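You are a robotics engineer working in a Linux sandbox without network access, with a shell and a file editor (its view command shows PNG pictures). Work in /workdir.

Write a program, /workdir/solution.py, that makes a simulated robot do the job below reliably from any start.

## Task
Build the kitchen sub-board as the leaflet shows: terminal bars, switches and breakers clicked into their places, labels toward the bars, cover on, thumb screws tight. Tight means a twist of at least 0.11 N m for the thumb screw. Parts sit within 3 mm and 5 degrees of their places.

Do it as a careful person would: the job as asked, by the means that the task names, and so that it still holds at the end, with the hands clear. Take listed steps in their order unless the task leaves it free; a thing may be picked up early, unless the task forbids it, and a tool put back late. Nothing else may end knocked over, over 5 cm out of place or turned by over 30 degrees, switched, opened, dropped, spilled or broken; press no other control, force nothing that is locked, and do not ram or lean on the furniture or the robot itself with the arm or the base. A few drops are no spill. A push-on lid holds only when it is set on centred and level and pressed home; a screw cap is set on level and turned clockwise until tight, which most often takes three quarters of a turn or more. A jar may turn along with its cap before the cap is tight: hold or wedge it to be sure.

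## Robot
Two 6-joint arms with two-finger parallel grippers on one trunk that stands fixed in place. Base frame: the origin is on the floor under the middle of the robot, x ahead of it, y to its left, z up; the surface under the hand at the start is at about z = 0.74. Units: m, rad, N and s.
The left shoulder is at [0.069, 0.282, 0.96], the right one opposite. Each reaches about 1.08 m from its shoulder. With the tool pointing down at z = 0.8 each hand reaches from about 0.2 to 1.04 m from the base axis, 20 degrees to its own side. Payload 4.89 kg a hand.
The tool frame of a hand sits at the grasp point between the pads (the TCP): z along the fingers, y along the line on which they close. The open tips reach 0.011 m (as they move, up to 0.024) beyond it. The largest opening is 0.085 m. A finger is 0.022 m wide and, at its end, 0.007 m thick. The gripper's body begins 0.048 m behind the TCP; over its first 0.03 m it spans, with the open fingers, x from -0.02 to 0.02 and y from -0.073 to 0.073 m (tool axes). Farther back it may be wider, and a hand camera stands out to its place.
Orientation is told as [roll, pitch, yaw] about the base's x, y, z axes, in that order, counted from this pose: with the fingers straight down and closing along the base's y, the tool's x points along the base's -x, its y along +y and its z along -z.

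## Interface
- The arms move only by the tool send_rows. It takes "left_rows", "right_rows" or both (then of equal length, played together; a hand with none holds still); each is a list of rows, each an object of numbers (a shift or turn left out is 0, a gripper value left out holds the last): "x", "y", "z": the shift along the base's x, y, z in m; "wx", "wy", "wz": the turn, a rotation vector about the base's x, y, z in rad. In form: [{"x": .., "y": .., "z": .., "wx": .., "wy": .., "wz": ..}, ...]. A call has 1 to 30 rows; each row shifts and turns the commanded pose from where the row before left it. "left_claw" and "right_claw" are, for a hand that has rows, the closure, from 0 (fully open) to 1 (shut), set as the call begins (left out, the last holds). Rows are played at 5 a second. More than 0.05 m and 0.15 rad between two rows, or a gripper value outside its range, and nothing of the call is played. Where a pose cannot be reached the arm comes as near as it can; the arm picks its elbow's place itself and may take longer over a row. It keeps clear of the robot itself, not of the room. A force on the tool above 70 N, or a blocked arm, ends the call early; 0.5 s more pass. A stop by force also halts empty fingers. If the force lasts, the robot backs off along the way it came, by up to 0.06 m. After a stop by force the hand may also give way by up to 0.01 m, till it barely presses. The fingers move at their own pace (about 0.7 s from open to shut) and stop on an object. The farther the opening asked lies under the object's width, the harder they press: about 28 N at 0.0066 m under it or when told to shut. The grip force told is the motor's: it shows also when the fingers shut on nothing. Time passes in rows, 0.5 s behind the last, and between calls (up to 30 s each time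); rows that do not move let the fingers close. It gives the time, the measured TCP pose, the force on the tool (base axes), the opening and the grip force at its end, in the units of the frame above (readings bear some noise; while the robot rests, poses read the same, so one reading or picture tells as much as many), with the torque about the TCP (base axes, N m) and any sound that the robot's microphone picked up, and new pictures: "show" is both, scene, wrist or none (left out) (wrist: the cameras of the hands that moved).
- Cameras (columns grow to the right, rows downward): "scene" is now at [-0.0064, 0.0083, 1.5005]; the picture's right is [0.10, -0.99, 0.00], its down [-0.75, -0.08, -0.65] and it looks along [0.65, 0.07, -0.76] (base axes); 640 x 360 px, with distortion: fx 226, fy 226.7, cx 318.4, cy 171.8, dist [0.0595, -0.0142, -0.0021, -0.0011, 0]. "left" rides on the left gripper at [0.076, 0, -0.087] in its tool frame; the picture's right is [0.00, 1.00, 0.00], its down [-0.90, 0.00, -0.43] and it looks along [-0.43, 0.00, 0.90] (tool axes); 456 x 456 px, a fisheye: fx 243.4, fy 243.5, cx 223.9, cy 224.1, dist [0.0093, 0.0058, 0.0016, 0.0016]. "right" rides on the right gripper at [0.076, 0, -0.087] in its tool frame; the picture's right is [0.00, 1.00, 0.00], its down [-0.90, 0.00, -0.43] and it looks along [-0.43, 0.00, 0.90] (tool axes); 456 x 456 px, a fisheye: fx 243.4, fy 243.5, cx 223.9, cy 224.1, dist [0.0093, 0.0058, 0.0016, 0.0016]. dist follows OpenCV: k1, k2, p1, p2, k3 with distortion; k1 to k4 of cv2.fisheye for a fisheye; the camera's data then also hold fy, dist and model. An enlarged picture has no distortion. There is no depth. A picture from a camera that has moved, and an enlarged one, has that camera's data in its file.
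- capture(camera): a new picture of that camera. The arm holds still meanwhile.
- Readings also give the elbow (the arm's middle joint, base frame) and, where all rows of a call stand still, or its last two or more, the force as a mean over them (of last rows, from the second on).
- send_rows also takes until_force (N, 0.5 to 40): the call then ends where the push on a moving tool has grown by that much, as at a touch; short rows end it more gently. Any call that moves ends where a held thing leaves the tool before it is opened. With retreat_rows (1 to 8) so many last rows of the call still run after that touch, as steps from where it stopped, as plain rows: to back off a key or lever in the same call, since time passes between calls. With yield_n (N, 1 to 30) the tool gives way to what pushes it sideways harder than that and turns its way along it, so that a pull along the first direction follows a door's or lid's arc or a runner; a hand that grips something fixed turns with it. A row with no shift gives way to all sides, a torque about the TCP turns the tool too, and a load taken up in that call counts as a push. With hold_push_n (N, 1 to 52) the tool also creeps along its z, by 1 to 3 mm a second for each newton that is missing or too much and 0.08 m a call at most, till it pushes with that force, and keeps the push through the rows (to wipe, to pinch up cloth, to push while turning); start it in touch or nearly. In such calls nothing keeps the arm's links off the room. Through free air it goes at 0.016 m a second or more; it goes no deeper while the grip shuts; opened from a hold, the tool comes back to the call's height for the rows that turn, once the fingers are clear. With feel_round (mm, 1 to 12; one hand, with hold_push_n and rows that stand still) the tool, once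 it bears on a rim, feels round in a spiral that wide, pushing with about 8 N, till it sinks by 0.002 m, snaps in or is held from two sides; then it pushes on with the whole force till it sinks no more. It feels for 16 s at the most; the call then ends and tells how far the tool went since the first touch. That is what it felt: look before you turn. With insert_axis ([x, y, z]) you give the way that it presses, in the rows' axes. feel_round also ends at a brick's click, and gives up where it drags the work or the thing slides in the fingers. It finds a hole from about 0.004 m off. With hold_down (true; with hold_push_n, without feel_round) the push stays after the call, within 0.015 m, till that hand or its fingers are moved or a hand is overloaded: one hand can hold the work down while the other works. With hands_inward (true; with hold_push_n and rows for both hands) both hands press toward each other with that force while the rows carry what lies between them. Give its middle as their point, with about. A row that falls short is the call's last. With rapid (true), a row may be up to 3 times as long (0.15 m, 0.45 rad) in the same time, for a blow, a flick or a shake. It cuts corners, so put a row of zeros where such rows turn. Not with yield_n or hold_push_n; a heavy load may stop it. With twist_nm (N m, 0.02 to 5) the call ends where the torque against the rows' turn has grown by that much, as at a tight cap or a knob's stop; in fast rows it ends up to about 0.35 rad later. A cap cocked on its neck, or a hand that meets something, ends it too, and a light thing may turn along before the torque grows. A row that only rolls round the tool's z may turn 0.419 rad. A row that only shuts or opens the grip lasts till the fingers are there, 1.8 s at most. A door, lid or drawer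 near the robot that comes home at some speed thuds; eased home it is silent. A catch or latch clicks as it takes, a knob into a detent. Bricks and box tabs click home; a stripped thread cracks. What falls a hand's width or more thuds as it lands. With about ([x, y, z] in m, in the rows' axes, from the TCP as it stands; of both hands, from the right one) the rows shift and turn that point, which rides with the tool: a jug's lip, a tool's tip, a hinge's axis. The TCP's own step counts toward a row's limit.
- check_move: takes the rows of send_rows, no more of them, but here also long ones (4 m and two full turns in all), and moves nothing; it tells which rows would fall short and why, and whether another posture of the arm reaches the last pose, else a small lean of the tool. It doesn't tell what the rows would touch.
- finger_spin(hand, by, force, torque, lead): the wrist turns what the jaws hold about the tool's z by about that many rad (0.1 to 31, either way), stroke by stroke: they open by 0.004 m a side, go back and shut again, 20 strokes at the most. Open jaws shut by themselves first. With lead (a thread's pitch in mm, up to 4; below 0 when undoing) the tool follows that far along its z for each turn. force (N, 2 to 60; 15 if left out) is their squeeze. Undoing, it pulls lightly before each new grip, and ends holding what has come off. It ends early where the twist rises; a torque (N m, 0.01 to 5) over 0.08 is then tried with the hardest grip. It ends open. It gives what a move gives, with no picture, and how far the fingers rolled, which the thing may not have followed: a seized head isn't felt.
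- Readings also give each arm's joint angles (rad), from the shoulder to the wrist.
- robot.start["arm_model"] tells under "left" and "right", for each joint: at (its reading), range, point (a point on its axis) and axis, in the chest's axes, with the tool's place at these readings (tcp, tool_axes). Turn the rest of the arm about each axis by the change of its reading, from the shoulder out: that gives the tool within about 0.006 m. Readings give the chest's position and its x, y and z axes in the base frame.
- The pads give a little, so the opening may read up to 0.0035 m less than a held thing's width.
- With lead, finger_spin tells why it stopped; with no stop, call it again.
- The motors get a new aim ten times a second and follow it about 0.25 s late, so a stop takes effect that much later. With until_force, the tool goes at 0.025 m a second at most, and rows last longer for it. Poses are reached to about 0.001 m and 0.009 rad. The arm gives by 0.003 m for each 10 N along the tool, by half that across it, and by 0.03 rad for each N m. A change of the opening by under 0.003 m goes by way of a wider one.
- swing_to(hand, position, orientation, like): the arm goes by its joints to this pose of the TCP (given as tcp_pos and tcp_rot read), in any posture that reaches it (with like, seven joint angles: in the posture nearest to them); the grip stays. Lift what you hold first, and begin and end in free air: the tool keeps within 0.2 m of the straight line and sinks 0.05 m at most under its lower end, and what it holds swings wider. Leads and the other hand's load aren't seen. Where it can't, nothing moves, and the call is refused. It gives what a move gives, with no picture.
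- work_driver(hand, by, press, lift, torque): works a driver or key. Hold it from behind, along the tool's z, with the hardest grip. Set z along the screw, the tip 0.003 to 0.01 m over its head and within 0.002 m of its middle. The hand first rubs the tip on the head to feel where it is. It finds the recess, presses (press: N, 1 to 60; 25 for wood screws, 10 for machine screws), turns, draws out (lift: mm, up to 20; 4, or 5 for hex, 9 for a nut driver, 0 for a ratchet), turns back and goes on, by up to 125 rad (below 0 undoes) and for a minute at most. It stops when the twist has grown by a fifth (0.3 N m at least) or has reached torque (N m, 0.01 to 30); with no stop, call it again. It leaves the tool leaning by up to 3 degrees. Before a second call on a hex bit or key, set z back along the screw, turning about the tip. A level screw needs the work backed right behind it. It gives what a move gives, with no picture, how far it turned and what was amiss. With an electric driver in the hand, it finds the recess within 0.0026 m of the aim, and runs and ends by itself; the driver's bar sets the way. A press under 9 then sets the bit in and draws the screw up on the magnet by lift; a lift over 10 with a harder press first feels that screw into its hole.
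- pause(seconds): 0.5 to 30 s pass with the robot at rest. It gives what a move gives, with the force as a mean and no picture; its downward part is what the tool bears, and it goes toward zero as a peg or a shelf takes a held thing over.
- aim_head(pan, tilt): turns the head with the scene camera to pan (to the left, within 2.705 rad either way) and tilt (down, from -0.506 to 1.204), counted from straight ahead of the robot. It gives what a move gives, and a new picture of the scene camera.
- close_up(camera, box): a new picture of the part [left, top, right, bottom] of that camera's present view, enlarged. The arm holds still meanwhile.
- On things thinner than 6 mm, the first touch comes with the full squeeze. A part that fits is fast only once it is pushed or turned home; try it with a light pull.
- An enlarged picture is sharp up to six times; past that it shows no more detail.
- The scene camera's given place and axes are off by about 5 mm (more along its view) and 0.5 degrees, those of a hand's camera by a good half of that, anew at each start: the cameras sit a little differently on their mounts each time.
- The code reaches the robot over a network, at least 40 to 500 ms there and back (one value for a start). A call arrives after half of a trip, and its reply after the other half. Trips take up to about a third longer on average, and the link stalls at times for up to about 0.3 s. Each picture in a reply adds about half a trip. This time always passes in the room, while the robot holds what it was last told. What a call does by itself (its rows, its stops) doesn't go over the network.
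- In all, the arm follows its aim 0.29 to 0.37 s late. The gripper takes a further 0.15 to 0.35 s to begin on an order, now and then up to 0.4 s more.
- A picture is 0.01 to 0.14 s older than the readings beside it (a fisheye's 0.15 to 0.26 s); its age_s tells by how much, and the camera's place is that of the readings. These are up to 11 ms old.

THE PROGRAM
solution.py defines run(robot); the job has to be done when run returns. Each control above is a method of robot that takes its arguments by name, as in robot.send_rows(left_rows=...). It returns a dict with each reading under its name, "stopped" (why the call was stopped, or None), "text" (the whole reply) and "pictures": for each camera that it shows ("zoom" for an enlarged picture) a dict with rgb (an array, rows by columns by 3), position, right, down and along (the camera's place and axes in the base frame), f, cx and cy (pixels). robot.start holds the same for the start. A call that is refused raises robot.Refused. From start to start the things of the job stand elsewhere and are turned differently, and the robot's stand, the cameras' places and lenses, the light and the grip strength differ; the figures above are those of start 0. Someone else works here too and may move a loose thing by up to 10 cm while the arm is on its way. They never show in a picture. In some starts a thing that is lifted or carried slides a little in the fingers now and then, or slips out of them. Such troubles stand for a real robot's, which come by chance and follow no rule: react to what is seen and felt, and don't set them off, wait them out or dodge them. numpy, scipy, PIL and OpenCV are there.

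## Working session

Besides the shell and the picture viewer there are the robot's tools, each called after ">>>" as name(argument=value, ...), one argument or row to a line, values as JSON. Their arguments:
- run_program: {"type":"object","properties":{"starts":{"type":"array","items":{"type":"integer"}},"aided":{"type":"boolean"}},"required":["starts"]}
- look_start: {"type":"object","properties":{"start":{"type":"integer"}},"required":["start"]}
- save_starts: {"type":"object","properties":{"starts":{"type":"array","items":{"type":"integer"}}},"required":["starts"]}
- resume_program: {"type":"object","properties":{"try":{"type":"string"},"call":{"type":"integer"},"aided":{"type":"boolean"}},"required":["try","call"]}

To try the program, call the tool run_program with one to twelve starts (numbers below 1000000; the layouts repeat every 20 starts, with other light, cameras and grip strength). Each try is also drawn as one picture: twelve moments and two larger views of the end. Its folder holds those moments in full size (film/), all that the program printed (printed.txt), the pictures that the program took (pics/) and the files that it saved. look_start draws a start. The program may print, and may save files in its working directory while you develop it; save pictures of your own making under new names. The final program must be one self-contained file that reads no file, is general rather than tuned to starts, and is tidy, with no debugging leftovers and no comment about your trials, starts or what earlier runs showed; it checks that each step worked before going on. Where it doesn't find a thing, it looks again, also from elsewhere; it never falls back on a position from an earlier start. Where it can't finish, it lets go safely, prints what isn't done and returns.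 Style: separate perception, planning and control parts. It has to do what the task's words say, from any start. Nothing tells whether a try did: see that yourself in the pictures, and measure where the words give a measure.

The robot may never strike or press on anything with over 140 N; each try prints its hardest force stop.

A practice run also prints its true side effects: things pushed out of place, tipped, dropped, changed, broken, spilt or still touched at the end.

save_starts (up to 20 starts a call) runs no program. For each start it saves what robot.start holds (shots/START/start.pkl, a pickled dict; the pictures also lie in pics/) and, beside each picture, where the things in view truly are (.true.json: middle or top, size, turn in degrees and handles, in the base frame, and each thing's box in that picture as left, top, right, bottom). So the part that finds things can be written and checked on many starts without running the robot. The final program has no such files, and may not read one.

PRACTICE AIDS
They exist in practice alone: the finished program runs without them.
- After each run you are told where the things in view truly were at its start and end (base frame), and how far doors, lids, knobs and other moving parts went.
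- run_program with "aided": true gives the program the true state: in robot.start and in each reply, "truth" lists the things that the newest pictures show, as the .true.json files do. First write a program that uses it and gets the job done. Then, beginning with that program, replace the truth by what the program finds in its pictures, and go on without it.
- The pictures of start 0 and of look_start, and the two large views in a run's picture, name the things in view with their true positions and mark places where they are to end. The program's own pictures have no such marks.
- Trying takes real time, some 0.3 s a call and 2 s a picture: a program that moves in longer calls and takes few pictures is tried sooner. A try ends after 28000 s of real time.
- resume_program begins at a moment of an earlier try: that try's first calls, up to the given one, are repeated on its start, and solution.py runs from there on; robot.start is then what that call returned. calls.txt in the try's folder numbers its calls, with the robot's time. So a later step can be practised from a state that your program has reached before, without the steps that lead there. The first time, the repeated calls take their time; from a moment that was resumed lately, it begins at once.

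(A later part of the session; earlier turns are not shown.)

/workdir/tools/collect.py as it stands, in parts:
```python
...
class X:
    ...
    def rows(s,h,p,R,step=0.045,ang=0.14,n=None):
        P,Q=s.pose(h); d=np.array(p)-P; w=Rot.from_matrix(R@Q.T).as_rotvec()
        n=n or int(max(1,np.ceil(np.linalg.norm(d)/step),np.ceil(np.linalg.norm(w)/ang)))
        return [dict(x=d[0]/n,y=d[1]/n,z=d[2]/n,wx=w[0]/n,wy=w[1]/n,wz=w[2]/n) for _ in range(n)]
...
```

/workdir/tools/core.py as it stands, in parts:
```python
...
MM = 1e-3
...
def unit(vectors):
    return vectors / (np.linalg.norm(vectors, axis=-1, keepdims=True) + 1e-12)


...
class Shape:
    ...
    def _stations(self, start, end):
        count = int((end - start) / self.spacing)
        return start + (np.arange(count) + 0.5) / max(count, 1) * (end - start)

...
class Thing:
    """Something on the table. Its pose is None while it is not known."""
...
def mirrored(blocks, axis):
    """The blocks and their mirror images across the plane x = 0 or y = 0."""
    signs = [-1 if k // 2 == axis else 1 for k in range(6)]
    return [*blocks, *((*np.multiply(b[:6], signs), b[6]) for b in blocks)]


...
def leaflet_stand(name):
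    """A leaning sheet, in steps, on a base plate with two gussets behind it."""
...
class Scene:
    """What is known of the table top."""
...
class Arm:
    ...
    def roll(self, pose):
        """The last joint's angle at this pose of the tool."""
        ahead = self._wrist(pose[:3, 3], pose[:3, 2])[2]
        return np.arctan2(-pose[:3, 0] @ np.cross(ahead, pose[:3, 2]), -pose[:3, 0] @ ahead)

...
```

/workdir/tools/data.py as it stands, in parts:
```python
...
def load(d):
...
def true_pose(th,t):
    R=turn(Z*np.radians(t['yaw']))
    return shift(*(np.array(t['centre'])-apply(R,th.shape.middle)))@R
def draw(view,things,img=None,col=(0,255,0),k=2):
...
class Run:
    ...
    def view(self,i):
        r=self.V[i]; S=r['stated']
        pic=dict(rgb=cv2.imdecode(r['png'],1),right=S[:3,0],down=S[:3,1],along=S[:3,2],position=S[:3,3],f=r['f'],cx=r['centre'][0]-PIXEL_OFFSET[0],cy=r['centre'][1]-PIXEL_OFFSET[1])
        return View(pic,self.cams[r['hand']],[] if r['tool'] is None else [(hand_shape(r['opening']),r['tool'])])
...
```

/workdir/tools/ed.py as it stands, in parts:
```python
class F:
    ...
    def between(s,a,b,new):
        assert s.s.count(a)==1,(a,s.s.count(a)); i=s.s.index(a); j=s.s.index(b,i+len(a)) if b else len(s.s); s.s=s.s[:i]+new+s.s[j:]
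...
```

```bash
cd /workdir; cat src/g_job.py
```

```text
# ======================================================================================
# The job
# ======================================================================================

STATIONS = {"left": ((0.58, 0.22), (0.81, 0.22), (0.81, 0.56), (0.58, 0.56)),
            "right": ((0.58, -0.12), (0.81, -0.12), (0.81, -0.46), (0.58, -0.46))}
MORE_STATIONS = {"left": ((0.42, 0.3), (0.7, 0.05), (0.7, 0.4), (0.7, 0.72), (0.42, 0.6)),
                 "right": ((0.42, -0.1), (0.7, -0.29), (0.7, -0.62), (0.42, -0.45))}
STATION_HEIGHT = 0.35
SIDE_STEPS = ((-0.1, 0), (0.01, 0.12), (0.01, -0.12))
# For calibration: how the hand leans forward and outward, its roll, and where the box is in the camera's frame.
SQUINTS = ((0, 0, 0, (0, -0.04, 0.22)), (0, 0, 1.7, (0.12, -0.08, 0.26)), (0, 0.4, 0.8, (0, -0.05, 0.36)),
           (0.4, 0, 0, (0, -0.13, 0.25)), (0, 0, -1.7, (-0.12, -0.08, 0.26)), (0, -0.4, -0.8, (0, -0.03, 0.24)),
           (0, 0, 2.6, (0, -0.04, 0.3)), (-0.3, 0, 0, (0, -0.04, 0.3)))
AIMS = ((0, 0), (0.7, 0), (-0.7, 0), (0, 0.7), (0, -0.7), (0, 0), (1, 0.8), (-1, -0.8), (1, -0.8), (-1, 0.8),
        (1.5, 0), (-1.5, 0))
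TRIES = 4
TIGHT, MOST_STROKES = 0.16, 60


class Unfinished(Exception):
    """The job cannot be finished."""


def around(thing, pose, border):
    """The corners of a box around the thing at this pose, with a border at its sides."""
    corners = apply(pose, thing.shape.corners)
    low, high = corners.min(0) - (border, border, 0), corners.max(0) + (border, border, 0)
    return np.array(list(itertools.product(*zip(low, high))))


class Job:
    def __init__(self, robot):
        self.scene = Scene()
        self.head = Head(robot)
        self.hands = {name: Hand(robot, name) for name in STATIONS}
        self.tight, self.taken_from = [], None

    # ---- getting about

    def travel(self, hand, goal):
        hand.follow(route(hand.rig, hand.aim, goal, self.scene, self.scene.obstacles(hand.load)))

    def hover(self, hand, pose):
        """Brings the hand to travelling height over the pose, or as near to that as is free."""
        self.travel(hand, perch(hand.rig, pose, self.scene, self.scene.obstacles(hand.load)))

    def station(self, x, y, height=STATION_HEIGHT):
        return shift(x, y, self.scene.table_z + height) @ DOWN

    def park(self, hand):
        goal = self.station(0.42, 0.64 * hand.arm.side)
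        if apart(hand.pose, goal)[0] > 0.02:
            self.travel(hand, goal)

    def use(self, name):
        """That hand, once the other is out of its way."""
        for other in self.hands.values():
            if other.name != name:
                self.park(other)
        return self.hands[name]

    def hand_for(self, place):
        """The hand that is to look at a place: the one on that side or, near the middle, the one that is nearer."""
        return self.use(min(self.hands.values(), key=lambda hand: 0.2 * np.linalg.norm(hand.pose[:3, 3] - place)
                            - hand.arm.side * (place[1] - 0.04)).name)

    # ---- looking

    def survey(self, stations):
        """Wide pictures from the stations."""
        views = []
        for name, places in stations.items():
            for x, y in places:
                hand = self.use(name)
                self.hover(hand, self.station(x, y))
                hand.spread(WIDEST)
                views.append(hand.look())
        return views

    def inspect(self, points, sides=3):
        """Enlarged pictures of the points, from so many sides."""
        middle, views = points.mean(0), []
        hand = self.hand_for(middle)
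        for dx, dy in SIDE_STEPS[:sides]:
            self.hover(hand, self.station(max(middle[0] + dx, 0.36), middle[1] + dy, 0.26))
            hand.spread(WIDEST)
            views.append(hand.look(points))
        return views

    def locate(self, thing, views, thorough=False):
        """Notes the thing's pose, or None. A part that is not plain from the views is inspected."""
        scene = self.scene
        if not isinstance(thing, Part):
            scene.search(thing, views)
            return
        for fit in scene.candidates(thing, views, thorough):
            thing.pose = fit.pose
            if fit.weight > SURE_FIT:
                return
            close = self.inspect(around(thing, thing.pose, 0.03), 3 if thorough else 1)
            fit = scene.best_fit_at(thing, scene.sights(close, thing), thing.middle[:2], thorough)
            if fit.weight > GOOD_FIT:
                thing.pose = fit.pose
                scene.track(thing, close + views, GOOD_FIT)
                return
        thing.pose = None

    def find(self, thing):
        """Looks for a thing that is not where it was: around its last place, then all over the table."""
        last, thing.pose = thing.pose, None
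        views = []
        if last is not None:
            views = self.inspect(around(thing, shift(z=self.scene.table_z - last[2, 3]) @ last, 0.11))
        for stations, thorough in (({}, False), ({}, True), (STATIONS, False), (MORE_STATIONS, False), ({}, True)):
            views += self.survey(stations)
            if views:
                self.locate(thing, views, thorough)
            if thing.pose is not None:
                return
        raise Setback(f"the {thing.name} is not to be found")

    def calibrate(self, name):
        """Finds how a hand's camera sits, from pictures of the box taken at several angles and distances."""
        scene, box, views = self.scene, self.scene.box, []
        if box.pose is None:
            self.find(box)
        hand = self.use(name)
        for forward, outward, roll, seen_at in SQUINTS:
            side = hand.arm.side
            pose = hand.arm.pose_at(box.middle, unit(np.array([forward, outward * side, -1])), roll)
            pose = shift(*(box.middle - apply(pose @ hand.mount, seen_at))) @ pose
            if len(views) < 6 and hand.rig.slack([pose], scene.obstacles(), 0.03) > 0.015:
                self.travel(hand, pose)
                views.append(hand.look(apply(box.pose, box.shape.corners)))
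        if not scene.calibrate(hand.camera, views):
            raise Setback("the pictures of the box do not agree")

    def take_stock(self):
        """Surveys the table, calibrates both hand cameras and finds everything."""
        scene = self.scene
        views = self.survey(STATIONS)
        for hand in self.hands.values():
            self.park(hand)
        head_views = [self.head.look(pan, 0.62) for pan in (0.2, -0.3)]
        for camera in (self.head.camera, *(hand.camera for hand in self.hands.values())):
            camera.balance([view for view in views + head_views if view.camera is camera], scene.table_z)
        scene.measure_table(views)
        scene.search(scene.box, views, rough=True)
        for stand in scene.stands:
            scene.search(stand, views + head_views, rough=True)
        for name in self.hands:
            self.persist(f"calibrating the {name} camera", self.calibrate, name)
        for thing in sorted(scene.parts, key=lambda part: part.colour in ("slate", "dark")) + scene.boards:
            self.locate(thing, views)
        scene.search_block(views)

    def check_part(self, hand, part, border):
        """Brings a loose part's pose up to date. Tells whether it is still where it was."""
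        before = part.pose
        if not self.scene.track(part, [hand.look(around(part, before, border))], keep_height=part.is_round):
            self.find(part)
        distance, angle = apart(before, part.pose)
        return distance < 4 * MM and angle * part.shape.radius < 4 * MM

    def check_hold(self, hand):
        """Measures how the part sits in the fingers. Tells whether it could be made out."""
        part = hand.load
        found = self.scene.track_held(part, hand.look(around(part, part.pose, 6 * MM)), hand.pose)
        hand.hold = inv(hand.pose) @ part.pose
        return found

    def check_box(self, hand, part, border):
        """Measures where the box is, by the surroundings of the part's seat. Tells whether it is still where it was."""
        scene, before = self.scene, self.scene.box.pose
        if not scene.track(scene.box, [hand.look(around(part, before @ part.seat, border))]):
            raise Setback("the box is not where it was")
        return apart(before, scene.box.pose)[0] < 4 * MM

    # ---- handling

    def grasp(self, part, shunned):
        """Takes hold of the part where it is. Returns the hand and the plan. Grasps that fail are shunned."""
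        if part.pose is None:
            self.find(part)
        if part.is_round and not self.scene.track(part, self.inspect(around(part, part.pose, 0.02)), GOOD_FIT):
            self.find(part)
        for _ in range(4):
            plan = plan_transfer(self.scene, part, [hand.arm for hand in self.hands.values()], shunned)
            hand = self.use(plan.arm.name)
            ready = plan.tool @ shift(z=-standoff(part, plan.tool, plan.opening))
            self.hover(hand, part.pose @ ready)
            hand.spread(plan.opening)
            if self.check_part(hand, part, 0.035):
                self.travel(hand, part.pose @ ready)
                if self.check_part(hand, part, 0.012):
                    break
        else:
            raise Setback("it is never where it was seen last")
        grip = part.pose @ plan.tool
        shunned.append(grip)
        hand.feel(part.pose @ ready @ shift(z=6 * MM), 4)
        if hand.feel(grip, 4) and apart(hand.pose, grip)[0] > 3 * MM:
            hand.follow([part.pose @ ready])
            raise Setback("a finger met something on the way down")
        self.taken_from = part.pose
        hand.take(part, plan.width)
        hand.hold = squared(hand.hold, inv(plan.tool))
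        shunned.pop()
        return hand, plan

    def lift(self, hand):
        if hand.feel(shift(z=0.025) @ hand.aim, 8):
            self.let_go(hand)
            raise Setback("it is stuck where it lies")

    def let_go(self, hand):
        """Opens the fingers a little and draws the hand back from the part."""
        part, opening = hand.load, hand.width + 2 * RELEASE_GAP
        back = standoff(part, inv(hand.hold), opening)
        hand.spread(opening)
        hand.follow([hand.aim @ shift(z=-back)])

    def set_down(self, hand, targets=()):
        """Sets what the hand holds down at one of the targets, or else at any free place."""
        scene, part = self.scene, hand.load
        self.hover(hand, hand.aim)
        self.check_hold(hand)
        tool, obstacles = inv(hand.hold), scene.obstacles(part)
        for group in itertools.chain([targets], set_down_targets(scene, part), [[self.taken_from]]):
            choice = best_put(hand.arm, [t for t in group if lean(t @ tool) < MOST_LEAN + 0.2], tool, hand.width, obstacles)
            if choice:
                goal = choice[1] @ tool
                self.travel(hand, shift(z=0.015) @ goal)
                hand.feel(shift(z=-5 * MM) @ goal, 3, 3 * MM)
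                self.let_go(hand)
                return
        raise Setback("there is no place to set it down")

    def seated_tool(self, hand, seat):
        """Where the tool is once its load sits at this seat, if the hand has room there."""
        goal = self.scene.box.pose @ seat @ inv(hand.hold)
        if Rig(hand.arm, hand.width).slack([goal], self.scene.obstacles(hand.load)) < -3 * MM:
            raise Setback("held as it is, the hand has no room at the seat")
        return goal

    def check_load(self, hand, border):
        """Measures the hold and the box. Tells whether both are about as they were."""
        before = hand.hold
        if not self.check_hold(hand):
            raise Setback("it does not sit in the fingers as it should")
        return self.check_box(hand, hand.load, border) and apart(before, hand.hold)[0] < 4 * MM

    def insert(self, hand, seat):
        """Brings the hand's load over its seat and pushes it home."""
        part, box = hand.load, self.scene.box
        for _ in range(3):
            self.hover(hand, self.seated_tool(hand, seat))
            if self.check_load(hand, 0.07):
                break
        start = shift(*box.pose[:3, :3] @ part.lead_in) @ self.seated_tool(hand, seat)
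        self.travel(hand, shift(z=max(0.0, hand.aim[2, 3] - start[2, 3])) @ start)
        for attempt in range(len(AIMS)):
            met = hand.feel(start, 4)
            if met:
                hand.follow([shift(z=6 * MM) @ hand.aim])
            steady = self.check_load(hand, 0.04)
            goal = self.seated_tool(hand, seat)
            if steady and not met and self.push_home(hand, goal, attempt):
                return
            start = shift(*box.pose[:3, :3] @ part.lead_in) @ goal
            start[2, 3] = start[2, 3] if met else goal[2, 3] + part.lead_in[2]
        raise Setback("it does not go into its seat")

    def push_home(self, hand, goal, attempt):
        """One push from over the seat. Tells whether the part went home; if not, it is lifted again.
        Later attempts aim a little to one side or another."""
        part = hand.load
        goal = shift(*self.scene.box.pose[:3, :2] @ AIMS[attempt] * MM) @ goal
        hand.feel(shift(z=min(part.lead_in[2], hand.aim[2, 3] - goal[2, 3])) @ goal, 4, 2 * MM)
        if (self.ease_in if part.mouth else self.click_in)(hand, goal[2, 3]):
            return True
        hand.feel(shift(z=goal[2, 3] + part.lead_in[2] - hand.aim[2, 3]) @ hand.aim, 7, 2 * MM)
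        return False

    @staticmethod
    def click_in(hand, z):
        """Pushes the hand down to the height z. Tells whether its load has clicked in or bears a light pull."""
        part = hand.load
        for force in (part.push, 1.3 * part.push):
            hand.press(z, force)
            if part.clicked:
                return hand.pose[2, 3] - z < 2.5 * MM
        if hand.pose[2, 3] - z < 1.2 * MM and hand.feel(shift(z=5 * MM) @ hand.aim, 3, 0.3 * MM):
            hand.press(z, part.push)
            return True
        return False

    @staticmethod
    def ease_in(hand, z):
        """Lowers the hand to the height z, jiggling the load once it is guided. Tells whether it got there."""
        hand.press(z, hand.load.push)
        for _ in range(3):
            if 2.5 * MM < hand.pose[2, 3] - z < hand.load.mouth:
                hand.jiggle()
        return hand.pose[2, 3] - z <= 2.5 * MM

    def fit(self, part, shunned):
        """Takes the part to its seat, if need be by way of other places, and checks it there."""
        scene = self.scene
        if not part.mouth or part.pose is None or not scene.is_seated(part):
            hand, plan = self.grasp(part, shunned)
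            for _ in range(3):
                if not plan.to_seat:
                    self.lift(hand)
                    self.set_down(hand, [plan.target])
                    hand, plan = self.grasp(part, shunned)
            if not plan.to_seat:
                self.let_go(hand)
                raise Setback("setting it down does not bring it nearer to its seat")
            if scene.is_seated(part, above=9 * MM):
                seat = scene.seat_of(part, part.pose)
                home = self.push_home(hand, self.seated_tool(hand, seat), 0)
            else:
                seat, home = scene.seat_of(part, plan.target), False
            if not home:
                self.lift(hand)
                self.insert(hand, seat)
            self.let_go(hand)
            hand.spread(max(hand.opening, 0.06))
            view = hand.look(around(part, scene.box.pose @ part.seat, 0.04))
            if not (scene.track(scene.box, [view]) and scene.track(part, [view]) and scene.is_seated(part)):
                raise Setback("it is not in its seat")
        scene.join(part)

    def tighten(self, screw):
        """Runs a thumb screw down, stroke by stroke, until it takes the twist that makes it tight."""
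        scene, box = self.scene, self.scene.box
        arm, tool = plan_turning(scene, screw, [hand.arm for hand in self.hands.values()])
        hand = self.use(arm.name)
        for height in (0.09, 0.025):
            self.travel(hand, shift(z=height) @ box.pose @ tool)
            hand.spread(SCREW_HEAD + 2 * RELEASE_GAP)
            self.check_box(hand, screw, 0.07)
        grip = box.pose @ tool
        hand.feel(shift(z=0.02) @ grip, 4)
        if hand.feel(grip, 4) and apart(hand.pose, grip)[0] > 3 * MM:
            raise Setback("a finger met something on the way down")
        try:
            for _ in range(MOST_STROKES):
                if hand.stroke(grip, STROKE, SCREW_HEAD, TIGHT, 0.2) and hand.stroke(grip, 0.6, SCREW_HEAD, TIGHT, 0.05):
                    self.tight.append(screw)
                    return
            raise Setback("it does not get tight")
        finally:
            hand.roll_to(grip, SCREW_HEAD + 2 * RELEASE_GAP)
            hand.follow([shift(z=0.03) @ hand.aim])

    # ---- the whole

    def free_hands(self):
        for hand in self.hands.values():
            if hand.load and hand.feel(shift(z=0.02) @ hand.aim, 7, 2 * MM):
                self.let_go(hand)
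            if hand.load:
                self.set_down(hand)
            self.hover(hand, hand.aim)

    def recover(self):
        """Frees both hands and brings the scene up to date."""
        scene = self.scene
        self.free_hands()
        views = self.survey(STATIONS)
        things = [thing for thing in (scene.box, *scene.loose) if thing.pose is not None]
        lost = [(thing, thing.pose) for thing in things if not scene.track(thing, views)]
        for thing, _ in lost:
            thing.pose = None
        for thing, last in lost:
            thing.pose = last
            self.find(thing)

    def persist(self, what, step, *arguments):
        """Does a step; after a setback it takes stock and tries again."""
        for attempt in range(TRIES):
            try:
                if attempt:
                    self.recover()
                return step(*arguments)
            except Setback as setback:
                print(f"{what}: {setback}")
        raise Unfinished(what)

    def build(self):
        self.take_stock()
        for part in self.scene.loose:
            self.persist(f"fitting the {part.name}", self.fit, part, [])
        for screw in self.scene.parts[-2:]:
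            self.persist(f"tightening the {screw.name}", self.tighten, screw)

    def withdraw(self):
        """Sets down what is still held and takes the hands away."""
        try:
            self.free_hands()
            for hand in self.hands.values():
                self.park(hand)
        except Setback as setback:
            print(f"taking the hands away: {setback}")

    def undone(self):
        return ([f"fitting the {part.name}" for part in self.scene.loose]
                + [f"tightening the {screw.name}" for screw in self.scene.parts[-2:] if screw not in self.tight])


def run(robot):
    job = Job(robot)
    try:
        job.build()
    except (Unfinished, Setback) as reason:
        print(f"Given up: {reason}")
    job.withdraw()
    print("Not done: " + "; ".join(job.undone()) if job.undone() else "The sub-board is built.")
```

```bash
cd /workdir; cat tools/data.py tools/t6.py tools/t7.py tools/show.py dev/log.py; cat tools/build.py tools/resume.py
```

```text
import sys,glob,pickle,time
sys.path.insert(0,'/workdir/tools')
import core
from core import *
np.set_printoptions(precision=2,suppress=True,linewidth=170)
NAMES={'sub-board back box':'back box','sub-board cover':'cover','red main switch':'main switch','grey trip switch':'trip switch','purple hob breaker':'hob breaker','orange oven breaker':'oven breaker','teal socket breaker':'socket breaker','yellow light breaker':'light breaker','sub-board leaflet':'leaflet stand'}
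def load(d):
    log,truth,start=pickle.load(open(d+'/log.pkl','rb'))
    cams={k:Camera() for k in('left','right','scene')}; views=[]
    for l in log:
        h=l['hand']; parts=[]
        if h!='scene':
            r=l['read']; parts=[(hand_shape(0.085),frame(Rotation.from_euler('xyz',r[h+'_tcp_rot']).as_matrix(),r[h+'_tcp_pos'])@DOWN)]
        views.append(View(l['pic'],cams[h],parts))
    for c in cams.values(): c.balance([v for v in views if v.camera is c],0.74)
    import os
    if os.path.exists(d+'/cal.pkl'):
        for h,c in pickle.load(open(d+'/cal.pkl','rb')).items(): cams[h].correction=c
    T={}
    for t in truth:
        n=NAMES.get(t['name'],t['name'])
        if n=='thumb screw':
            n='first thumb screw' if 'first thumb screw' not in T or np.linalg.norm(np.subtract(T['first thumb screw']['centre'],t['centre']))<0.015 else 'second thumb screw'
        if n=='sub-board parts board': n='first board' if t['size'][2]>0.02 else 'second board'; t=dict(t,centre=[*t['centre'][:2],0.7445])
        T[n]=t
    if 'first board' in T:
        t=T['first board']; T['block']=dict(t,centre=apply(shift(*t['centre'][:2],0.74)@turn(Z*np.radians(t['yaw'])),screw_block().shape.middle))
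    return views,cams,T
def everything(s): return [s.box,*s.stands,*s.boards,s.block,*s.parts]
def true_pose(th,t):
    R=turn(Z*np.radians(t['yaw']))
    return shift(*(np.array(t['centre'])-apply(R,th.shape.middle)))@R
def draw(view,things,img=None,col=(0,255,0),k=2):
    if img is None: img=cv2.resize(np.clip(view.rgb,0,255).astype(np.uint8),None,fx=k,fy=k,interpolation=cv2.INTER_CUBIC)
    for th in things:
        if th.pose is None: continue
        o=Outline(Sight(view,[t for t in things if t is not th and t.pose is not None and 'board' not in t.name]),th.shape,th.pose)
        for p,pl in zip(view.project(apply(th.pose,o.points)),o.plain):
            x,y=np.round((p+0.5)*k-0.5).astype(int)
            if 0<=y<img.shape[0] and 0<=x<img.shape[1]: img[y,x]=col if pl else (255,0,255)
    return img
def labels(view,things,step=2):
    g=np.dstack(np.meshgrid(*(np.arange(0,n,step) for n in view.size))); D=np.full(g.shape[:2],np.inf); L=np.full(g.shape[:2],'table',object)
    for shape,pose,ok in [(s,p,False) for s,p in view.robot_parts]+things:
        c=view.project(apply(pose,shape.corners)); m=((g>=c.min(0))&(g<=c.max(0))).all(2)
        if not m.any(): continue
        d,p=view.cast(shape,pose,g[m])[:2]; near=d<D[m]; idx=tuple(i[near] for i in np.nonzero(m))
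        D[idx]=d[near]; L[idx]=shape.colours[p[near]] if ok else 'x'
    return L
class Run:
    def __init__(self,tag):
        self.d=tag if '/' in str(tag) else sorted(glob.glob('/workdir/runs/*_start%s'%tag))[-1]
        self.L=pickle.load(open(self.d+'/log.pkl','rb')); self.V=self.L['views']; self.end=self.L['states'][max(self.L['states'])][1]
        self.cams={h:Camera(*c) for h,c in self.end['cams'].items()}; self.cams['scene']=Camera(table=self.end['head'])
    def view(self,i):
        r=self.V[i]; S=r['stated']
        pic=dict(rgb=cv2.imdecode(r['png'],1),right=S[:3,0],down=S[:3,1],along=S[:3,2],position=S[:3,3],f=r['f'],cx=r['centre'][0]-PIXEL_OFFSET[0],cy=r['centre'][1]-PIXEL_OFFSET[1])
        return View(pic,self.cams[r['hand']],[] if r['tool'] is None else [(hand_shape(r['opening']),r['tool'])])
    def scene(self,i,after=True):
        r=self.V[i]; s=Scene(); s.table_z=self.end['table_z']; P=dict(r['before'])
        if after: P.update({n:p for n,p,*_ in r['fits']})
        for t in everything(s): t.pose=P.get(t.name)
        for p in s.parts:
            if p.name in r['fitted']: s.join(p)
        return s
    def truth(self,i): return {NAMES.get(k,k):v for k,v in self.V[i]['truth'].items()}
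    def show(self,idx,k=1,cols=4,overlay=True):
        ims=[]
        for i in idx:
            v=self.view(i); s=self.scene(i); im=draw(v,[t for t in s.known() if 'stand' not in t.name] if overlay else [],k=k); im=cv2.resize(im,(456*k,456*k)) if im.shape[:2]!=(456*k,456*k) else im
            cv2.putText(im,str(i),(4,16),0,0.5,(255,255,0),1); ims.append(im)
        cols=min(cols,len(ims)); ims+=[ims[0]*0]*(-len(ims)%cols)
        cv2.imwrite('/workdir/view/a.png',np.vstack([np.hstack(ims[j:j+cols]) for j in range(0,len(ims),cols)])[...,::-1])
def state_scene(R,what):
    st=next(v[1] for n,v in R.L['states'].items() if what in v[0]); s=Scene(); s.table_z=st['table_z']
    for t in everything(s): t.pose=st['poses'][t.name]
    for p in s.parts:
        if p.name in st['fitted']: s.join(p)
    return s
def part(s,n): return next(t for t in everything(s) if n in t.name)
def top_map(scenes,extra=(),k=0.55):
    ims=[]
    for j,s in enumerate(scenes):
        im=np.full((int(1000*k),int(1700*k),3),255,np.uint8)
        px=lambda P:np.int32(np.c_[(0.9-P[:,1])*1000*k,(1.25-P[:,0])*1000*k])
        for t in [*s.boards,s.block,*s.stands,s.box,*s.loose]:
            if t.pose is None: continue
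            for sp in t.shape.spans:
                P=apply(t.pose,np.array(list(itertools.product(*sp)))); cv2.polylines(im,[cv2.convexHull(px(P))],True,(200,0,0) if isinstance(t,Part) else (120,120,120),1)
            cv2.putText(im,t.name[:6],tuple(map(int,px(t.middle[None])[0])),0,0.35,(0,0,200),1)
        for S in (extra[j] if extra else ()):
            for p,h in zip(S.poses,S.half):
                P=apply(p,np.array(list(itertools.product(*zip(-h,h))))); cv2.polylines(im,[cv2.convexHull(px(P))],True,(0,160,0),1)
        ims.append(im)
    ims+=[ims[0]*0+255]*(len(ims)%2 if len(ims)>1 else 0)
    cv2.imwrite('/workdir/view/a.png',np.vstack([np.hstack(ims[i:i+2]) for i in range(0,len(ims),2)]))
from data import *
R=Run(sys.argv[1]); ims=[]
for i in range(8): ims.append(cv2.resize(R.view(i).rgb.astype(np.uint8),(320,320)))
a=np.vstack([np.hstack(ims[:4]),np.hstack(ims[4:])]); b=np.hstack([cv2.resize(R.view(i).rgb.astype(np.uint8),(640,360)) for i in (8,9)])
cv2.imwrite('../view/a.png',np.vstack([a,b])[...,::-1])
for i in (8,9): print(R.view(i).camera.table, R.view(i).rgb.shape)
print(R.cams['left'].table,R.cams['right'].table)
from data import *
rows=[]
for tag in ('400','402','412'):
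    R=Run(tag); ims=[]
    for i in (8,9):
        v=R.view(i); ims.append(cv2.resize(v.rgb.astype(np.uint8),(320,180))); ims.append(np.dstack([cv2.resize((v.likeness[COLOURS.index('paper')]*255).astype(np.uint8),(320,180))]*3))
    v=R.view(5); ims+=[cv2.resize(v.rgb.astype(np.uint8),(180,180)),np.dstack([cv2.resize((v.likeness[COLOURS.index('paper')]*255).astype(np.uint8),(180,180))]*3)]
    rows.append(np.hstack(ims))
cv2.imwrite('../view/a.png',np.vstack(rows)[...,::-1])
for d in sorted(glob.glob('/workdir/runs/019_*')):
    R=Run(d); T={}
    for v in R.V: T.update({k:t[0] for k,t in v['truth'].items() if 'leaflet' in k})
    f=lambda p:'None' if p is None else '%4.0f %4.0f %4.0f'%(p[0,3]*1e3,p[1,3]*1e3,np.degrees(np.arctan2(p[1,0],p[0,0])))
    print(d[-3:],[f(R.end['poses'][n]) for n in('leaflet stand','other stand')],[(t['centre'][:2],t['yaw']) for k,t in sorted(T.items(),reverse=True)])
print(T)
from data import *
a=sys.argv[1:]; k=2 if 'big' in a else 1; ov='raw' not in a; a=[x for x in a if x not in('big','raw')]
Run(a[0]).show([int(x) for x in a[1:]],k,2 if k==2 else 4,ov)
import pickle, time, traceback, os
LOG = dict(views=[], truth={}, t=0.0, n=globals().get('RESUME_N', 0), job=None, wall=time.time(), cpu=time.process_time())
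def say(*a):
    with open('log.txt', 'a') as f:
        print('%3d %5.0f' % (LOG['n'], LOG['t']), *a, file=f)
def r1(v, k=1e3, n=1): return '[' + ' '.join('%.*f' % (n, x * k) for x in np.ravel(v)) + ']'
TRUE = {'back box': 'sub-board back box', 'cover': 'sub-board cover', 'main switch': 'red main switch', 'trip switch': 'grey trip switch', 'hob breaker': 'purple hob breaker', 'oven breaker': 'orange oven breaker', 'socket breaker': 'teal socket breaker', 'light breaker': 'yellow light breaker', 'first thumb screw': 'thumb screw', 'second thumb screw': 'thumb screw'}
def versus(name, shape, pose):
    if pose is None: return 'None'
    m = apply(pose, shape.middle if name != 'back box' else (0, 0, 0.0355)); yaw = np.degrees(np.arctan2(pose[1, 0], pose[0, 0])); tilt = np.degrees(np.arccos(np.clip(pose[2, 2], -1, 1)))
    s = '%s y%.1f t%.1f' % (r1(m), yaw, tilt)
    ts = LOG['truth'].get(TRUE.get(name, name))
    if ts:
        t = min(ts, key=lambda t: np.linalg.norm(m - t['centre']))
        s += ' | true d%s y%.0f t%.0f' % (r1(m - t['centre']), t['yaw'], t['tilt'])
    return s
class Spy:
    def __init__(self, robot):
        self._r = robot; self.start = robot.start; self.Refused = robot.Refused; self._truth(robot.start)
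    def _truth(self, o):
        t = o.get('truth') or []; t = t if isinstance(t, list) else t.get('things', [])
        if t:
            LOG['truth'] = {}
            for k in t:
                if 'size' in k: LOG['truth'].setdefault(k['name'], []).append(k)
    def __getattr__(self, name):
        f = getattr(self._r, name)
        def call(**k):
            o = f(**k); LOG['n'] += 1; LOG['t'] = o.get('t', LOG['t']); self._truth(o)
            if name in ('send_rows', 'finger_spin'):
                h = k.get('hand') or ('left' if 'left_rows' in k else 'right')
                opts = {a: (round(b, 2) if isinstance(b, float) else b) for a, b in k.items() if not a.endswith('rows') and a != 'hand'}
                if opts or o.get('stopped') or o.get('heard') or LOG.get('all'):
                    say('   ', h[0], len(k.get(h + '_rows', [])), opts, r1(o[h + '_tcp_pos']), 'F', r1(o[h + '_force'], 1, 0), 'Tz %.2f' % o[h + '_wrist_torque'][2], 'w%.1f' % (o[h + '_opening'] * 1e3), 'g%.0f' % o[h + '_gripper_force'], str(o.get('stopped') or '').replace(' (%s hand)' % h, '').replace('stopped in row ', '').replace('the force on the tool', 'F')[:int(LOG.get('w', 40))], o.get('heard') or '')
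            return o
        return call
def wrap(owner, name, after=None, before=None):
    get = (lambda: owner[name]) if isinstance(owner, dict) else (lambda: getattr(owner, name))
    f = get()
    def g(*a, **k):
        if before: before(*a, **k)
        t0 = time.process_time()
        try: r = f(*a, **k)
        except Setback as e:
            if not getattr(e, 'said', 0): say('!!', name, e); e.said = 1
            raise
        if after: after(r, time.process_time() - t0, *a, **k)
        return r
    if isinstance(owner, dict): owner[name] = g
    else: setattr(owner, name, g)
def name_of(shape):
    s = LOG['job'].scene
    return next((t.name for t in [s.box, *s.parts, *s.stands, *s.boards, s.block] if t.shape is shape), '?')
def fit_text(f, shape): return 'e%.2f c%.2f s%.1f %s' % (f.edges, f.colours, f.seen, versus(name_of(shape), shape, f.pose))
def keep_view(v, dt, who, *a):
    job = LOG['job']; s = job.scene; v.number = len(LOG['views'])
    hand = getattr(who, 'name', 'scene')
    if hand != 'scene':
        pass
    LOG['views'].append(dict(n=LOG['n'], hand=hand, png=cv2.imencode('.png', v.rgb.astype(np.uint8))[1], stated=v.stated, f=v.f, centre=v.centre, tool=getattr(who, 'pose', None), opening=getattr(who, 'opening', None),
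        load=getattr(getattr(who, 'load', None), 'name', None), before={t.name: t.pose for t in s.known()}, fitted=[p.name for p in s.fitted], truth=LOG['truth'], fits=[]))
def said_fit(f, dt, sights, shape, *a):
    ns = [s.view.number for s in sights]
    for n in ns: LOG['views'][n]['fits'].append((name_of(shape), f.pose, f.edges, f.colours))
    say('  see', name_of(shape)[:9], 'v%s' % (ns[0] if len(ns) == 1 else len(ns) * '*'), fit_text(f, shape))
def said_plan(p, dt, scene, part, *a):
    t = part.pose @ p.tool
    say('  plan', p.arm.name, 'seat' if p.to_seat else 'DOWN at ' + r1(p.target[:3, 3], n=0), 'w%.0f/%.0f' % (p.width * 1e3, p.opening * 1e3), 'tcp', r1(p.tool[:3, 3], n=0), 'z', r1(p.tool[:3, 2], 1, 2), 'lean %.2f/%.2f' % (lean(t), lean(p.target @ p.tool)), 'roll %.1f/%.1f' % (p.arm.roll(t), p.arm.roll(p.target @ p.tool)), '%.0fs' % dt)
G = globals()
wrap(Hand, 'look', keep_view); wrap(Head, 'look', keep_view)
wrap(G, 'follow_up', said_fit); wrap(G, 'plan_transfer', said_plan); wrap(G, 'route')
wrap(Scene, 'best_fit_at', lambda f, dt, s, th, *a: say('  spot', th.name[:9], fit_text(f, th.shape), '%.0fs' % dt))
wrap(Scene, 'search_block', lambda f, dt, s, *a: say('  block', fit_text(f, s.block.shape)))
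wrap(Scene, 'calibrate', lambda ok, dt, s, cam, vs: say('  cal', ok, len(vs), r1(step_between(frame(), cam.correction)), versus('back box', s.box.shape, s.box.pose)))
wrap(Scene, 'track_held', lambda ok, dt, s, part, v, tool: say('  held', ok, r1(step_between(part._before, part.pose)[:3] @ tool[:3, :3]), r1(step_between(part._before, part.pose)[3:] @ tool[:3, :3], n=0)), lambda s, part, v, tool: setattr(part, '_before', part.pose))
wrap(Scene, 'join', lambda ok, dt, s, part: part.pose is not None and say('  JOIN', part.name, r1(step_between(s.seat_of(part, part.pose), inv(s.box.pose) @ part.pose))))
wrap(Job, 'push_home', lambda ok, dt, j, hand, goal, *a: say('  push', ok, r1(step_between(goal, hand.pose))))
wrap(Hand, 'press', lambda r, dt, h, z, f: say('  pressed %.1f' % ((h.pose[2, 3] - z) * 1e3), r1(step_between(h.load.seat, inv(LOG['job'].scene.box.pose) @ h.load.pose)[:3])))
for n in ('grasp', 'insert', 'set_down', 'recover', 'find', 'check_load', 'tighten', 'fit', 'calibrate'):
    if hasattr(Job, n): wrap(Job, n, before=(lambda n: lambda *a, **k: say(' ', n.upper()))(n) if n in ('set_down', 'recover', 'find', 'tighten') else None)
def save_state(job, tag):
    s = job.scene
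    state = dict(poses={t.name: t.pose for t in [s.box, *s.parts, *s.stands, *s.boards, s.block]}, fitted=[p.name for p in s.fitted], table_z=s.table_z, cams={n: (h.camera.correction, h.camera.table) for n, h in job.hands.items()}, head=job.head.camera.table, mounts={n: h.mount for n, h in job.hands.items()})
    LOG.setdefault('states', {})[LOG['n']] = (tag, state)
wrap(Job, 'persist', before=lambda j, what, *a: (say('==', what), save_state(j, what)))
_init = Job.__init__
def _job_init(self, robot):
    LOG['job'] = self; _init(self, robot)
    if 'RESUME' in G:
        st = pickle.loads(bytes.fromhex(RESUME)); s = self.scene; s.table_z = st['table_z']
        for t in [s.box, *s.parts, *s.stands, *s.boards, s.block]: t.pose = None if st['poses'][t.name] is None else np.array(st['poses'][t.name])
        for p in s.parts:
            if p.name in st['fitted']: s.join(p)
        for n, h in self.hands.items(): h.camera.correction, h.camera.table = map(np.array, st['cams'][n])
        self.take_stock = lambda: None
Job.__init__ = _job_init
_run = run
def run(robot):
    try: _run(Spy(robot))
    except Exception:
        say(traceback.format_exc()); print('crash')
    finally:
        save_state(LOG['job'], 'end'); say('cpu %.0f wall %.0f' % (time.process_time() - LOG['cpu'], time.time() - LOG['wall']))
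        pickle.dump({k: v for k, v in LOG.items() if k != 'job'}, open('log.pkl', 'wb'))
import glob,sys
"""build.py [dev files...] : joins src/*.py (and dev/<name>.py) into solution.py"""
parts=[open(f).read().strip('\n') for f in sorted(glob.glob('/workdir/src/*.py'))]
core='\n\n\n'.join(parts)+'\n'
open('/workdir/tools/core.py','w').write(core)
extra=''.join('\n\n'+open(f'/workdir/dev/{n}.py').read() for n in sys.argv[1:] if n!='-')
if '-' not in sys.argv: open('/workdir/solution.py','w').write(core+extra)
compile(core+extra,'solution.py','exec')
"""resume.py RUN what [dev...] : builds a solution that resumes a logged run at the step whose tag holds `what`"""
import sys,pickle,glob,subprocess,numpy as np
tag,what=sys.argv[1:3]
d=sorted(glob.glob('/workdir/runs/%s*'%tag))[-1]; L=pickle.load(open(d+'/log.pkl','rb'))
n,(t,st)=next((n,v) for n,v in L['states'].items() if what in v[0])
def plain(x):
    if isinstance(x,np.ndarray): return x.tolist()
    if isinstance(x,dict): return {k:plain(v) for k,v in x.items()}
    if isinstance(x,(list,tuple)): return [plain(v) for v in x]
    return float(x) if isinstance(x,np.floating) else x
open('/workdir/dev/res.py','w').write('RESUME_N = %d\nRESUME = %r\n'%(n,pickle.dumps(plain(st)).hex()))
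subprocess.run(['python','/workdir/tools/build.py','res','log',*sys.argv[3:]]); print(d,'call',n,t)
```

```bash
cd /workdir; head -c 3500 tab.txt; ls shots | head -50; ls start0 start0/pics
```

```text
== 0 [0.5929, 0.3211, 1.0602] [0.6195, -0.2331, 1.0873] [0.105, 0.86]
  back box     0.681 0.075 0.775 | 96.0 0 0.74 0.811 
  cover        0.54 0.423 0.775 | 5.0 3 0.74 0.809 
  red main swi 0.721 -0.328 0.787 | 98.0 0 0.749 0.825 
  grey trip sw 0.887 -0.251 0.76 | 98.0 90 0.74 0.78 
  purple hob b 0.591 -0.219 0.787 | -92.0 0 0.749 0.825 
  blue termina 0.863 0.373 0.752 | 20.0 0 0.74 0.765 
  green termin 0.825 0.558 0.752 | 63.0 0 0.74 0.765 
  thumb screw  0.804 0.474 0.763 | -64.0 0 0.749 0.777 
  thumb screw  0.795 0.437 0.763 | -86.0 0 0.749 0.777 
  parts board  0.675 0.375 0.753 | -90.0 0 0.74 0.767 
  parts board  0.661 -0.222 0.744 | -92.0 0 0.74 0.749 
== 1 [0.6416, 0.3082, 0.9959] [0.5235, -0.2, 1.0649] [0.086, 0.874]
  back box     0.609 0.065 0.775 | 26.0 0 0.74 0.811 
  cover        0.546 0.36 0.776 | 97.0 5 0.74 0.813 
  red main swi 0.686 -0.41 0.778 | 122.0 0 0.74 0.816 
  grey trip sw 0.77 -0.419 0.758 | -101.0 90 0.74 0.775 
  purple hob b 0.605 -0.235 0.787 | -90.0 0 0.749 0.825 
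  blue termina 0.932 0.499 0.752 | -31.0 0 0.74 0.765 
  green termin 0.681 0.548 0.752 | 125.0 0 0.74 0.765 
  thumb screw  0.874 0.421 0.754 | -20.0 0 0.74 0.768 
  thumb screw  0.735 0.324 0.763 | 46.0 0 0.749 0.777 
  parts board  0.675 0.375 0.753 | -90.0 0 0.74 0.767 
  parts board  0.675 -0.235 0.744 | -90.0 0 0.74 0.749 
  leaflet      0.97 0.079 0.873 | -87.0 0 0.74 1.005 
== 2 [0.5925, 0.2824, 1.0692] [0.602, -0.1798, 1.0162] [0.119, 0.922]
  back box     0.528 0.126 0.775 | -164.0 0 0.74 0.811 
  cover        0.567 0.425 0.776 | -90.0 0 0.749 0.804 
  red main swi 0.602 -0.35 0.783 | 133.0 9 0.739 0.827 
  grey trip sw 0.396 -0.226 0.758 | 22.0 90 0.74 0.775 
  purple hob b 0.539 -0.199 0.787 | -90.0 0 0.749 0.825 
  blue termina 0.852 0.375 0.752 | -84.0 0 0.74 0.765 
  green termin 0.387 0.304 0.752 | -110.0 0 0.74 0.765 
  thumb screw  0.74 0.358 0.763 | 41.0 0 0.749 0.777 
  thumb screw  0.682 0.391 0.763 | -13.0 0 0.749 0.777 
  parts board  0.609 -0.199 0.744 | -90.0 0 0.74 0.749 
  parts board  0.625 0.425 0.753 | -90.0 0 0.74 0.767 
== 3 [0.5565, 0.0673, 1.0339] [0.5417, -0.4109, 1.0537] [-0.115, 0.881]
  back box     0.627 -0.033 0.775 | -110.0 0 0.74 0.811 
  cover        0.592 0.28 0.776 | 104.0 0 0.749 0.804 
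  red main swi 0.721 -0.443 0.787 | 157.0 0 0.749 0.825 
  grey trip sw 0.533 -0.464 0.787 | 75.0 0 0.749 0.825 
  purple hob b 0.585 -0.36 0.787 | -85.0 0 0.749 0.825 
  blue termina 0.812 0.206 0.761 | 3.0 0 0.749 0.774 
  green termin 0.844 0.282 0.758 | -136.0 13 0.74 0.776 
  thumb screw  0.753 0.441 0.754 | -177.0 0 0.74 0.768 
  thumb screw  0.872 0.207 0.754 | 102.0 0 0.74 0.768 
  parts board  0.655 -0.354 0.744 | -85.0 0 0.74 0.749 
  parts board  0.675 0.275 0.753 | -90.0 0 0.74 0.767 
== 4 [0.6776, 0.3161, 1.0559] [0.6046, -0.2835, 1.0118] [0.19, 0.887]
  back box     0.552 0.06 0.775 | 12.0 0 0.74 0.811 
  cover        0.493 0.388 0.776 | -112.0 0 0.749 0.804 
  red main swi 0.818 -0.167 0.778 | -24.0 0 0.74 0.816 
  grey trip sw 0.514 -0.176 0.787 | 137.0 0 0.749 0.825 
  purple hob b 0.547 -0.249 0.787 | -89.0 0 0.749 0.825 
  blue termina 0.84 0.384 0.752 | 25.0 0 0.74 0.765 
  green termin 0.748 0.348 0.761 | -168.0 0 0.749 0.774 
  thumb screw  0.717 0.197 0.749 | -2.0 90 0.738 0.761 
  thumb screw  0.808 0.497 0.754 | 6.0 0 0.74 0.768 
  parts board  0.617 -0.248 0.744 | -89.0 0 0.74 0.749 
  parts board  0.625 0.375 0.753 | -90.0 0 0.74 0.767 
  leaflet      0.906 0.12 0.873 | -93.0 0 0.74 10
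1
10
11
12
13
14
15
16
17
18
19
2
3
4
5
6
7
8
9
start0:
pics

start0/pics:
000_left.json
000_left.png
000_right.json
000_right.png
000_scene.json
000_scene.png
```

```bash
cd /workdir/tools; export OMP_NUM_THREADS=1 OPENBLAS_NUM_THREADS=1; python t6.py 400; for s in 1 2 3 4 5; do python - <<EOF
import json,glob
for f in sorted(glob.glob('/workdir/shots/$s/pics/*.true.json')):
    d=json.load(open(f)); d=d if isinstance(d,list) else d.get('things',d)
    print(f[-24:],[(t['name'],t.get('centre'),t.get('size'),t.get('yaw')) for t in d if 'leaflet' in t['name']])
EOF
done
```

```text
[146.01 112.24  74.94] (358, 640, 3)
[146.01 112.24  74.94] (358, 640, 3)
[145.04 115.24  80.51] [125.02  96.    63.57]
/pics/000_left.true.json [('sub-board leaflet', [0.97, 0.079, 0.873], [0.42, 0.193, 0.265], -87.0)]
pics/000_right.true.json [('sub-board leaflet', [0.97, 0.079, 0.873], [0.42, 0.193, 0.265], -87.0)]
pics/000_scene.true.json [('sub-board leaflet', [0.97, 0.079, 0.873], [0.42, 0.193, 0.265], -87.0)]
/pics/000_left.true.json []
pics/000_right.true.json []
pics/000_scene.true.json []
/pics/000_left.true.json []
pics/000_right.true.json []
pics/000_scene.true.json []
/pics/000_left.true.json [('sub-board leaflet', [0.906, 0.12, 0.873], [0.42, 0.193, 0.265], -93.0)]
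pics/000_right.true.json [('sub-board leaflet', [0.906, 0.12, 0.873], [0.42, 0.193, 0.265], -93.0)]
pics/000_scene.true.json [('sub-board leaflet', [0.906, 0.12, 0.873], [0.42, 0.193, 0.265], -93.0)]
/pics/000_left.true.json []
pics/000_right.true.json []
pics/000_scene.true.json []
```

View /workdir/view/a.png

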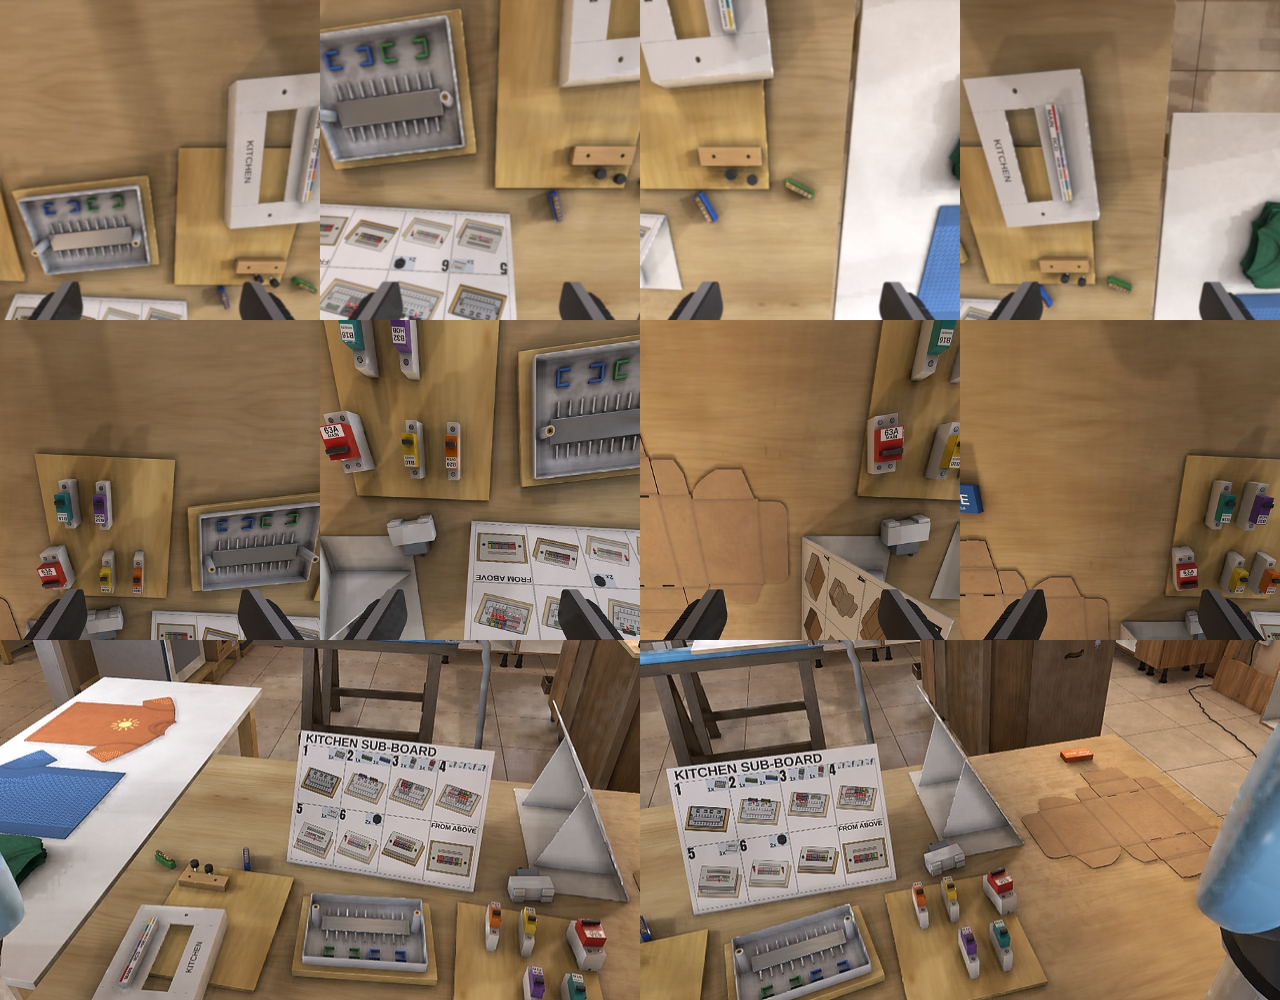

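```bash
cd /workdir; export OMP_NUM_THREADS=1 OPENBLAS_NUM_THREADS=1; cp -r src src_019; PYTHONPATH=tools python - <<'EOF'
from ed import F
with F('a') as r:
    r('''        rows = np.r_[self._fixed_edges, np.reshape(rows, (-1, 6))]
        return rows[:, :3], rows[:, 3:]''','''        rows = np.r_[self._fixed_edges, np.reshape(rows, (-1, 6))]
        return rows[:, :3], rows[:, 3:]


class Card(Shape):
    """A thing made of flat convex panels (corners, front colour, back colour). The blocks only enclose it."""

    def __init__(self, panels, blocks, spacing):
        super().__init__(blocks, spacing=spacing)
        self.panels = [np.array(panel[0], float) * MM for panel in panels]
        self.colours = np.array([colour for panel in panels for colour in panel[1:]] + ["nothing"])
        self.corners = np.concatenate(self.panels)

    def cast(self, eye, rays):
        depth, piece = np.full(len(rays), np.inf), np.full(len(rays), -1)
        for index, corners in enumerate(self.panels):
            sides = np.roll(corners, -1, 0) - corners
            normal = unit(np.cross(*sides[:2]))
            inward, height = np.cross(normal, sides), (eye - corners[0]) @ normal
            run = -height / (rays @ normal + 1e-12)
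            met = ((eye + run[:, None] * rays) @ inward.T > (corners * inward).sum(1)).all(1) & (run > 0) & (run < depth)
            depth[met], piece[met] = run[met], 2 * index + (height < 0)
        return depth, piece, piece

    @cached_property
    def _fixed_edges(self):
        return np.array([[*(start + run * unit(end - start)), *unit(end - start)]
                         for corners in self.panels for start, end in zip(corners, np.roll(corners, -1, 0))
                         for run in self._stations(0, np.linalg.norm(end - start))])''')
with F('b') as r:
    r.between('def leaflet_stand(name):','def leaflet_parts','''def leaflet_stand(name, front):
    """A leaning sheet on a base plate, with two gussets behind it."""
    half, foot, slope, top, gusset = 210, 96.5, 0.51, 265, 180

    def on_sheet(x, z):
        return x, slope * z - foot, z

    panels = [([on_sheet(-half, 0), on_sheet(half, 0), on_sheet(half, top), on_sheet(-half, top)], front, "paper"),
              ([(-half, -foot, 1), (half, -foot, 1), (half, foot, 1), (-half, foot, 1)], "paper", "paper"),
              *(([on_sheet(x, 0), (x, foot, 0), on_sheet(x, gusset)], "paper", "paper") for x in (-126, 126))]
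    blocks = [(-half, half, -foot, foot, 0, 3, "paper")]
    for z0, z1 in itertools.pairwise(np.linspace(0, top, 19)):
        blocks.append((-half, half, slope * z0 - foot, slope * z1 - foot, z0, z1, "paper"))
    for z0, z1 in itertools.pairwise(np.linspace(0, gusset, 9)):
        back = np.interp(z0, (0, gusset), (foot, slope * gusset - foot))
        blocks += mirrored([(125, 127, slope * z1 - foot, back, z0, z1, "paper")], 0)
    return Thing(name, Card(panels, blocks, spacing=8), "paper", margin=4 * MM)


''')
with F('d') as r:
    r('[leaflet_stand("leaflet stand"), leaflet_stand("other stand")]','[leaflet_stand("leaflet stand", "paper"), leaflet_stand("other stand", "block")]')
EOF
cat tools/ed.py; python --version; python tools/build.py -; cd tools; cat > t8.py <<'EOF'
from data import *
R=Run(sys.argv[1]); T={}
for v in R.V: T.update({k:t[0] for k,t in v['truth'].items() if 'leaflet' in k})
print(T)
s=Scene()
for st,k in zip(s.stands,sorted(T,reverse=True)): st.pose=true_pose(st,T[k])
ims=[cv2.resize(draw(R.view(i),s.stands,k=2),(640,640)) for i in map(int,sys.argv[2:])]
b=np.hstack([draw(R.view(i),s.stands,k=2)[40:616,300:1260] for i in (8,9)]); b=cv2.resize(b,(1920,b.shape[0]*1920//b.shape[1]))
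cv2.imwrite('../view/a.png',np.vstack([np.hstack(ims),b])[...,::-1])
EOF
python t8.py 400 1 5 6
```

```text
class F:
    def __init__(s,n):
        import glob
        s.p=glob.glob('/workdir/src/%s*.py'%n)[0] if len(n)==1 else n; s.s=open(s.p).read()
    def __enter__(s): return s
    def __call__(s,a,b):
        assert s.s.count(a)==1,(a,s.s.count(a)); s.s=s.s.replace(a,b)
    def between(s,a,b,new):
        assert s.s.count(a)==1,(a,s.s.count(a)); i=s.s.index(a); j=s.s.index(b,i+len(a)) if b else len(s.s); s.s=s.s[:i]+new+s.s[j:]
    def __exit__(s,t,*a):
        if t is None: open(s.p,'w').write(s.s)
Python 3.13.15
{'sub-board leaflet': {'name': 'sub-board leaflet', 'centre': [0.964, 0.067, 0.873], 'size': [0.42, 0.193, 0.265], 'yaw': -93.0, 'tilt': 0, 'foot_top_z': [0.74, 1.005]}, 'spares box leaflet': {'name': 'spares box leaflet', 'centre': [1.1, -0.362, 0.873], 'size': [0.42, 0.193, 0.265], 'yaw': 0.0, 'tilt': 0, 'foot_top_z': [0.74, 1.005]}}
```

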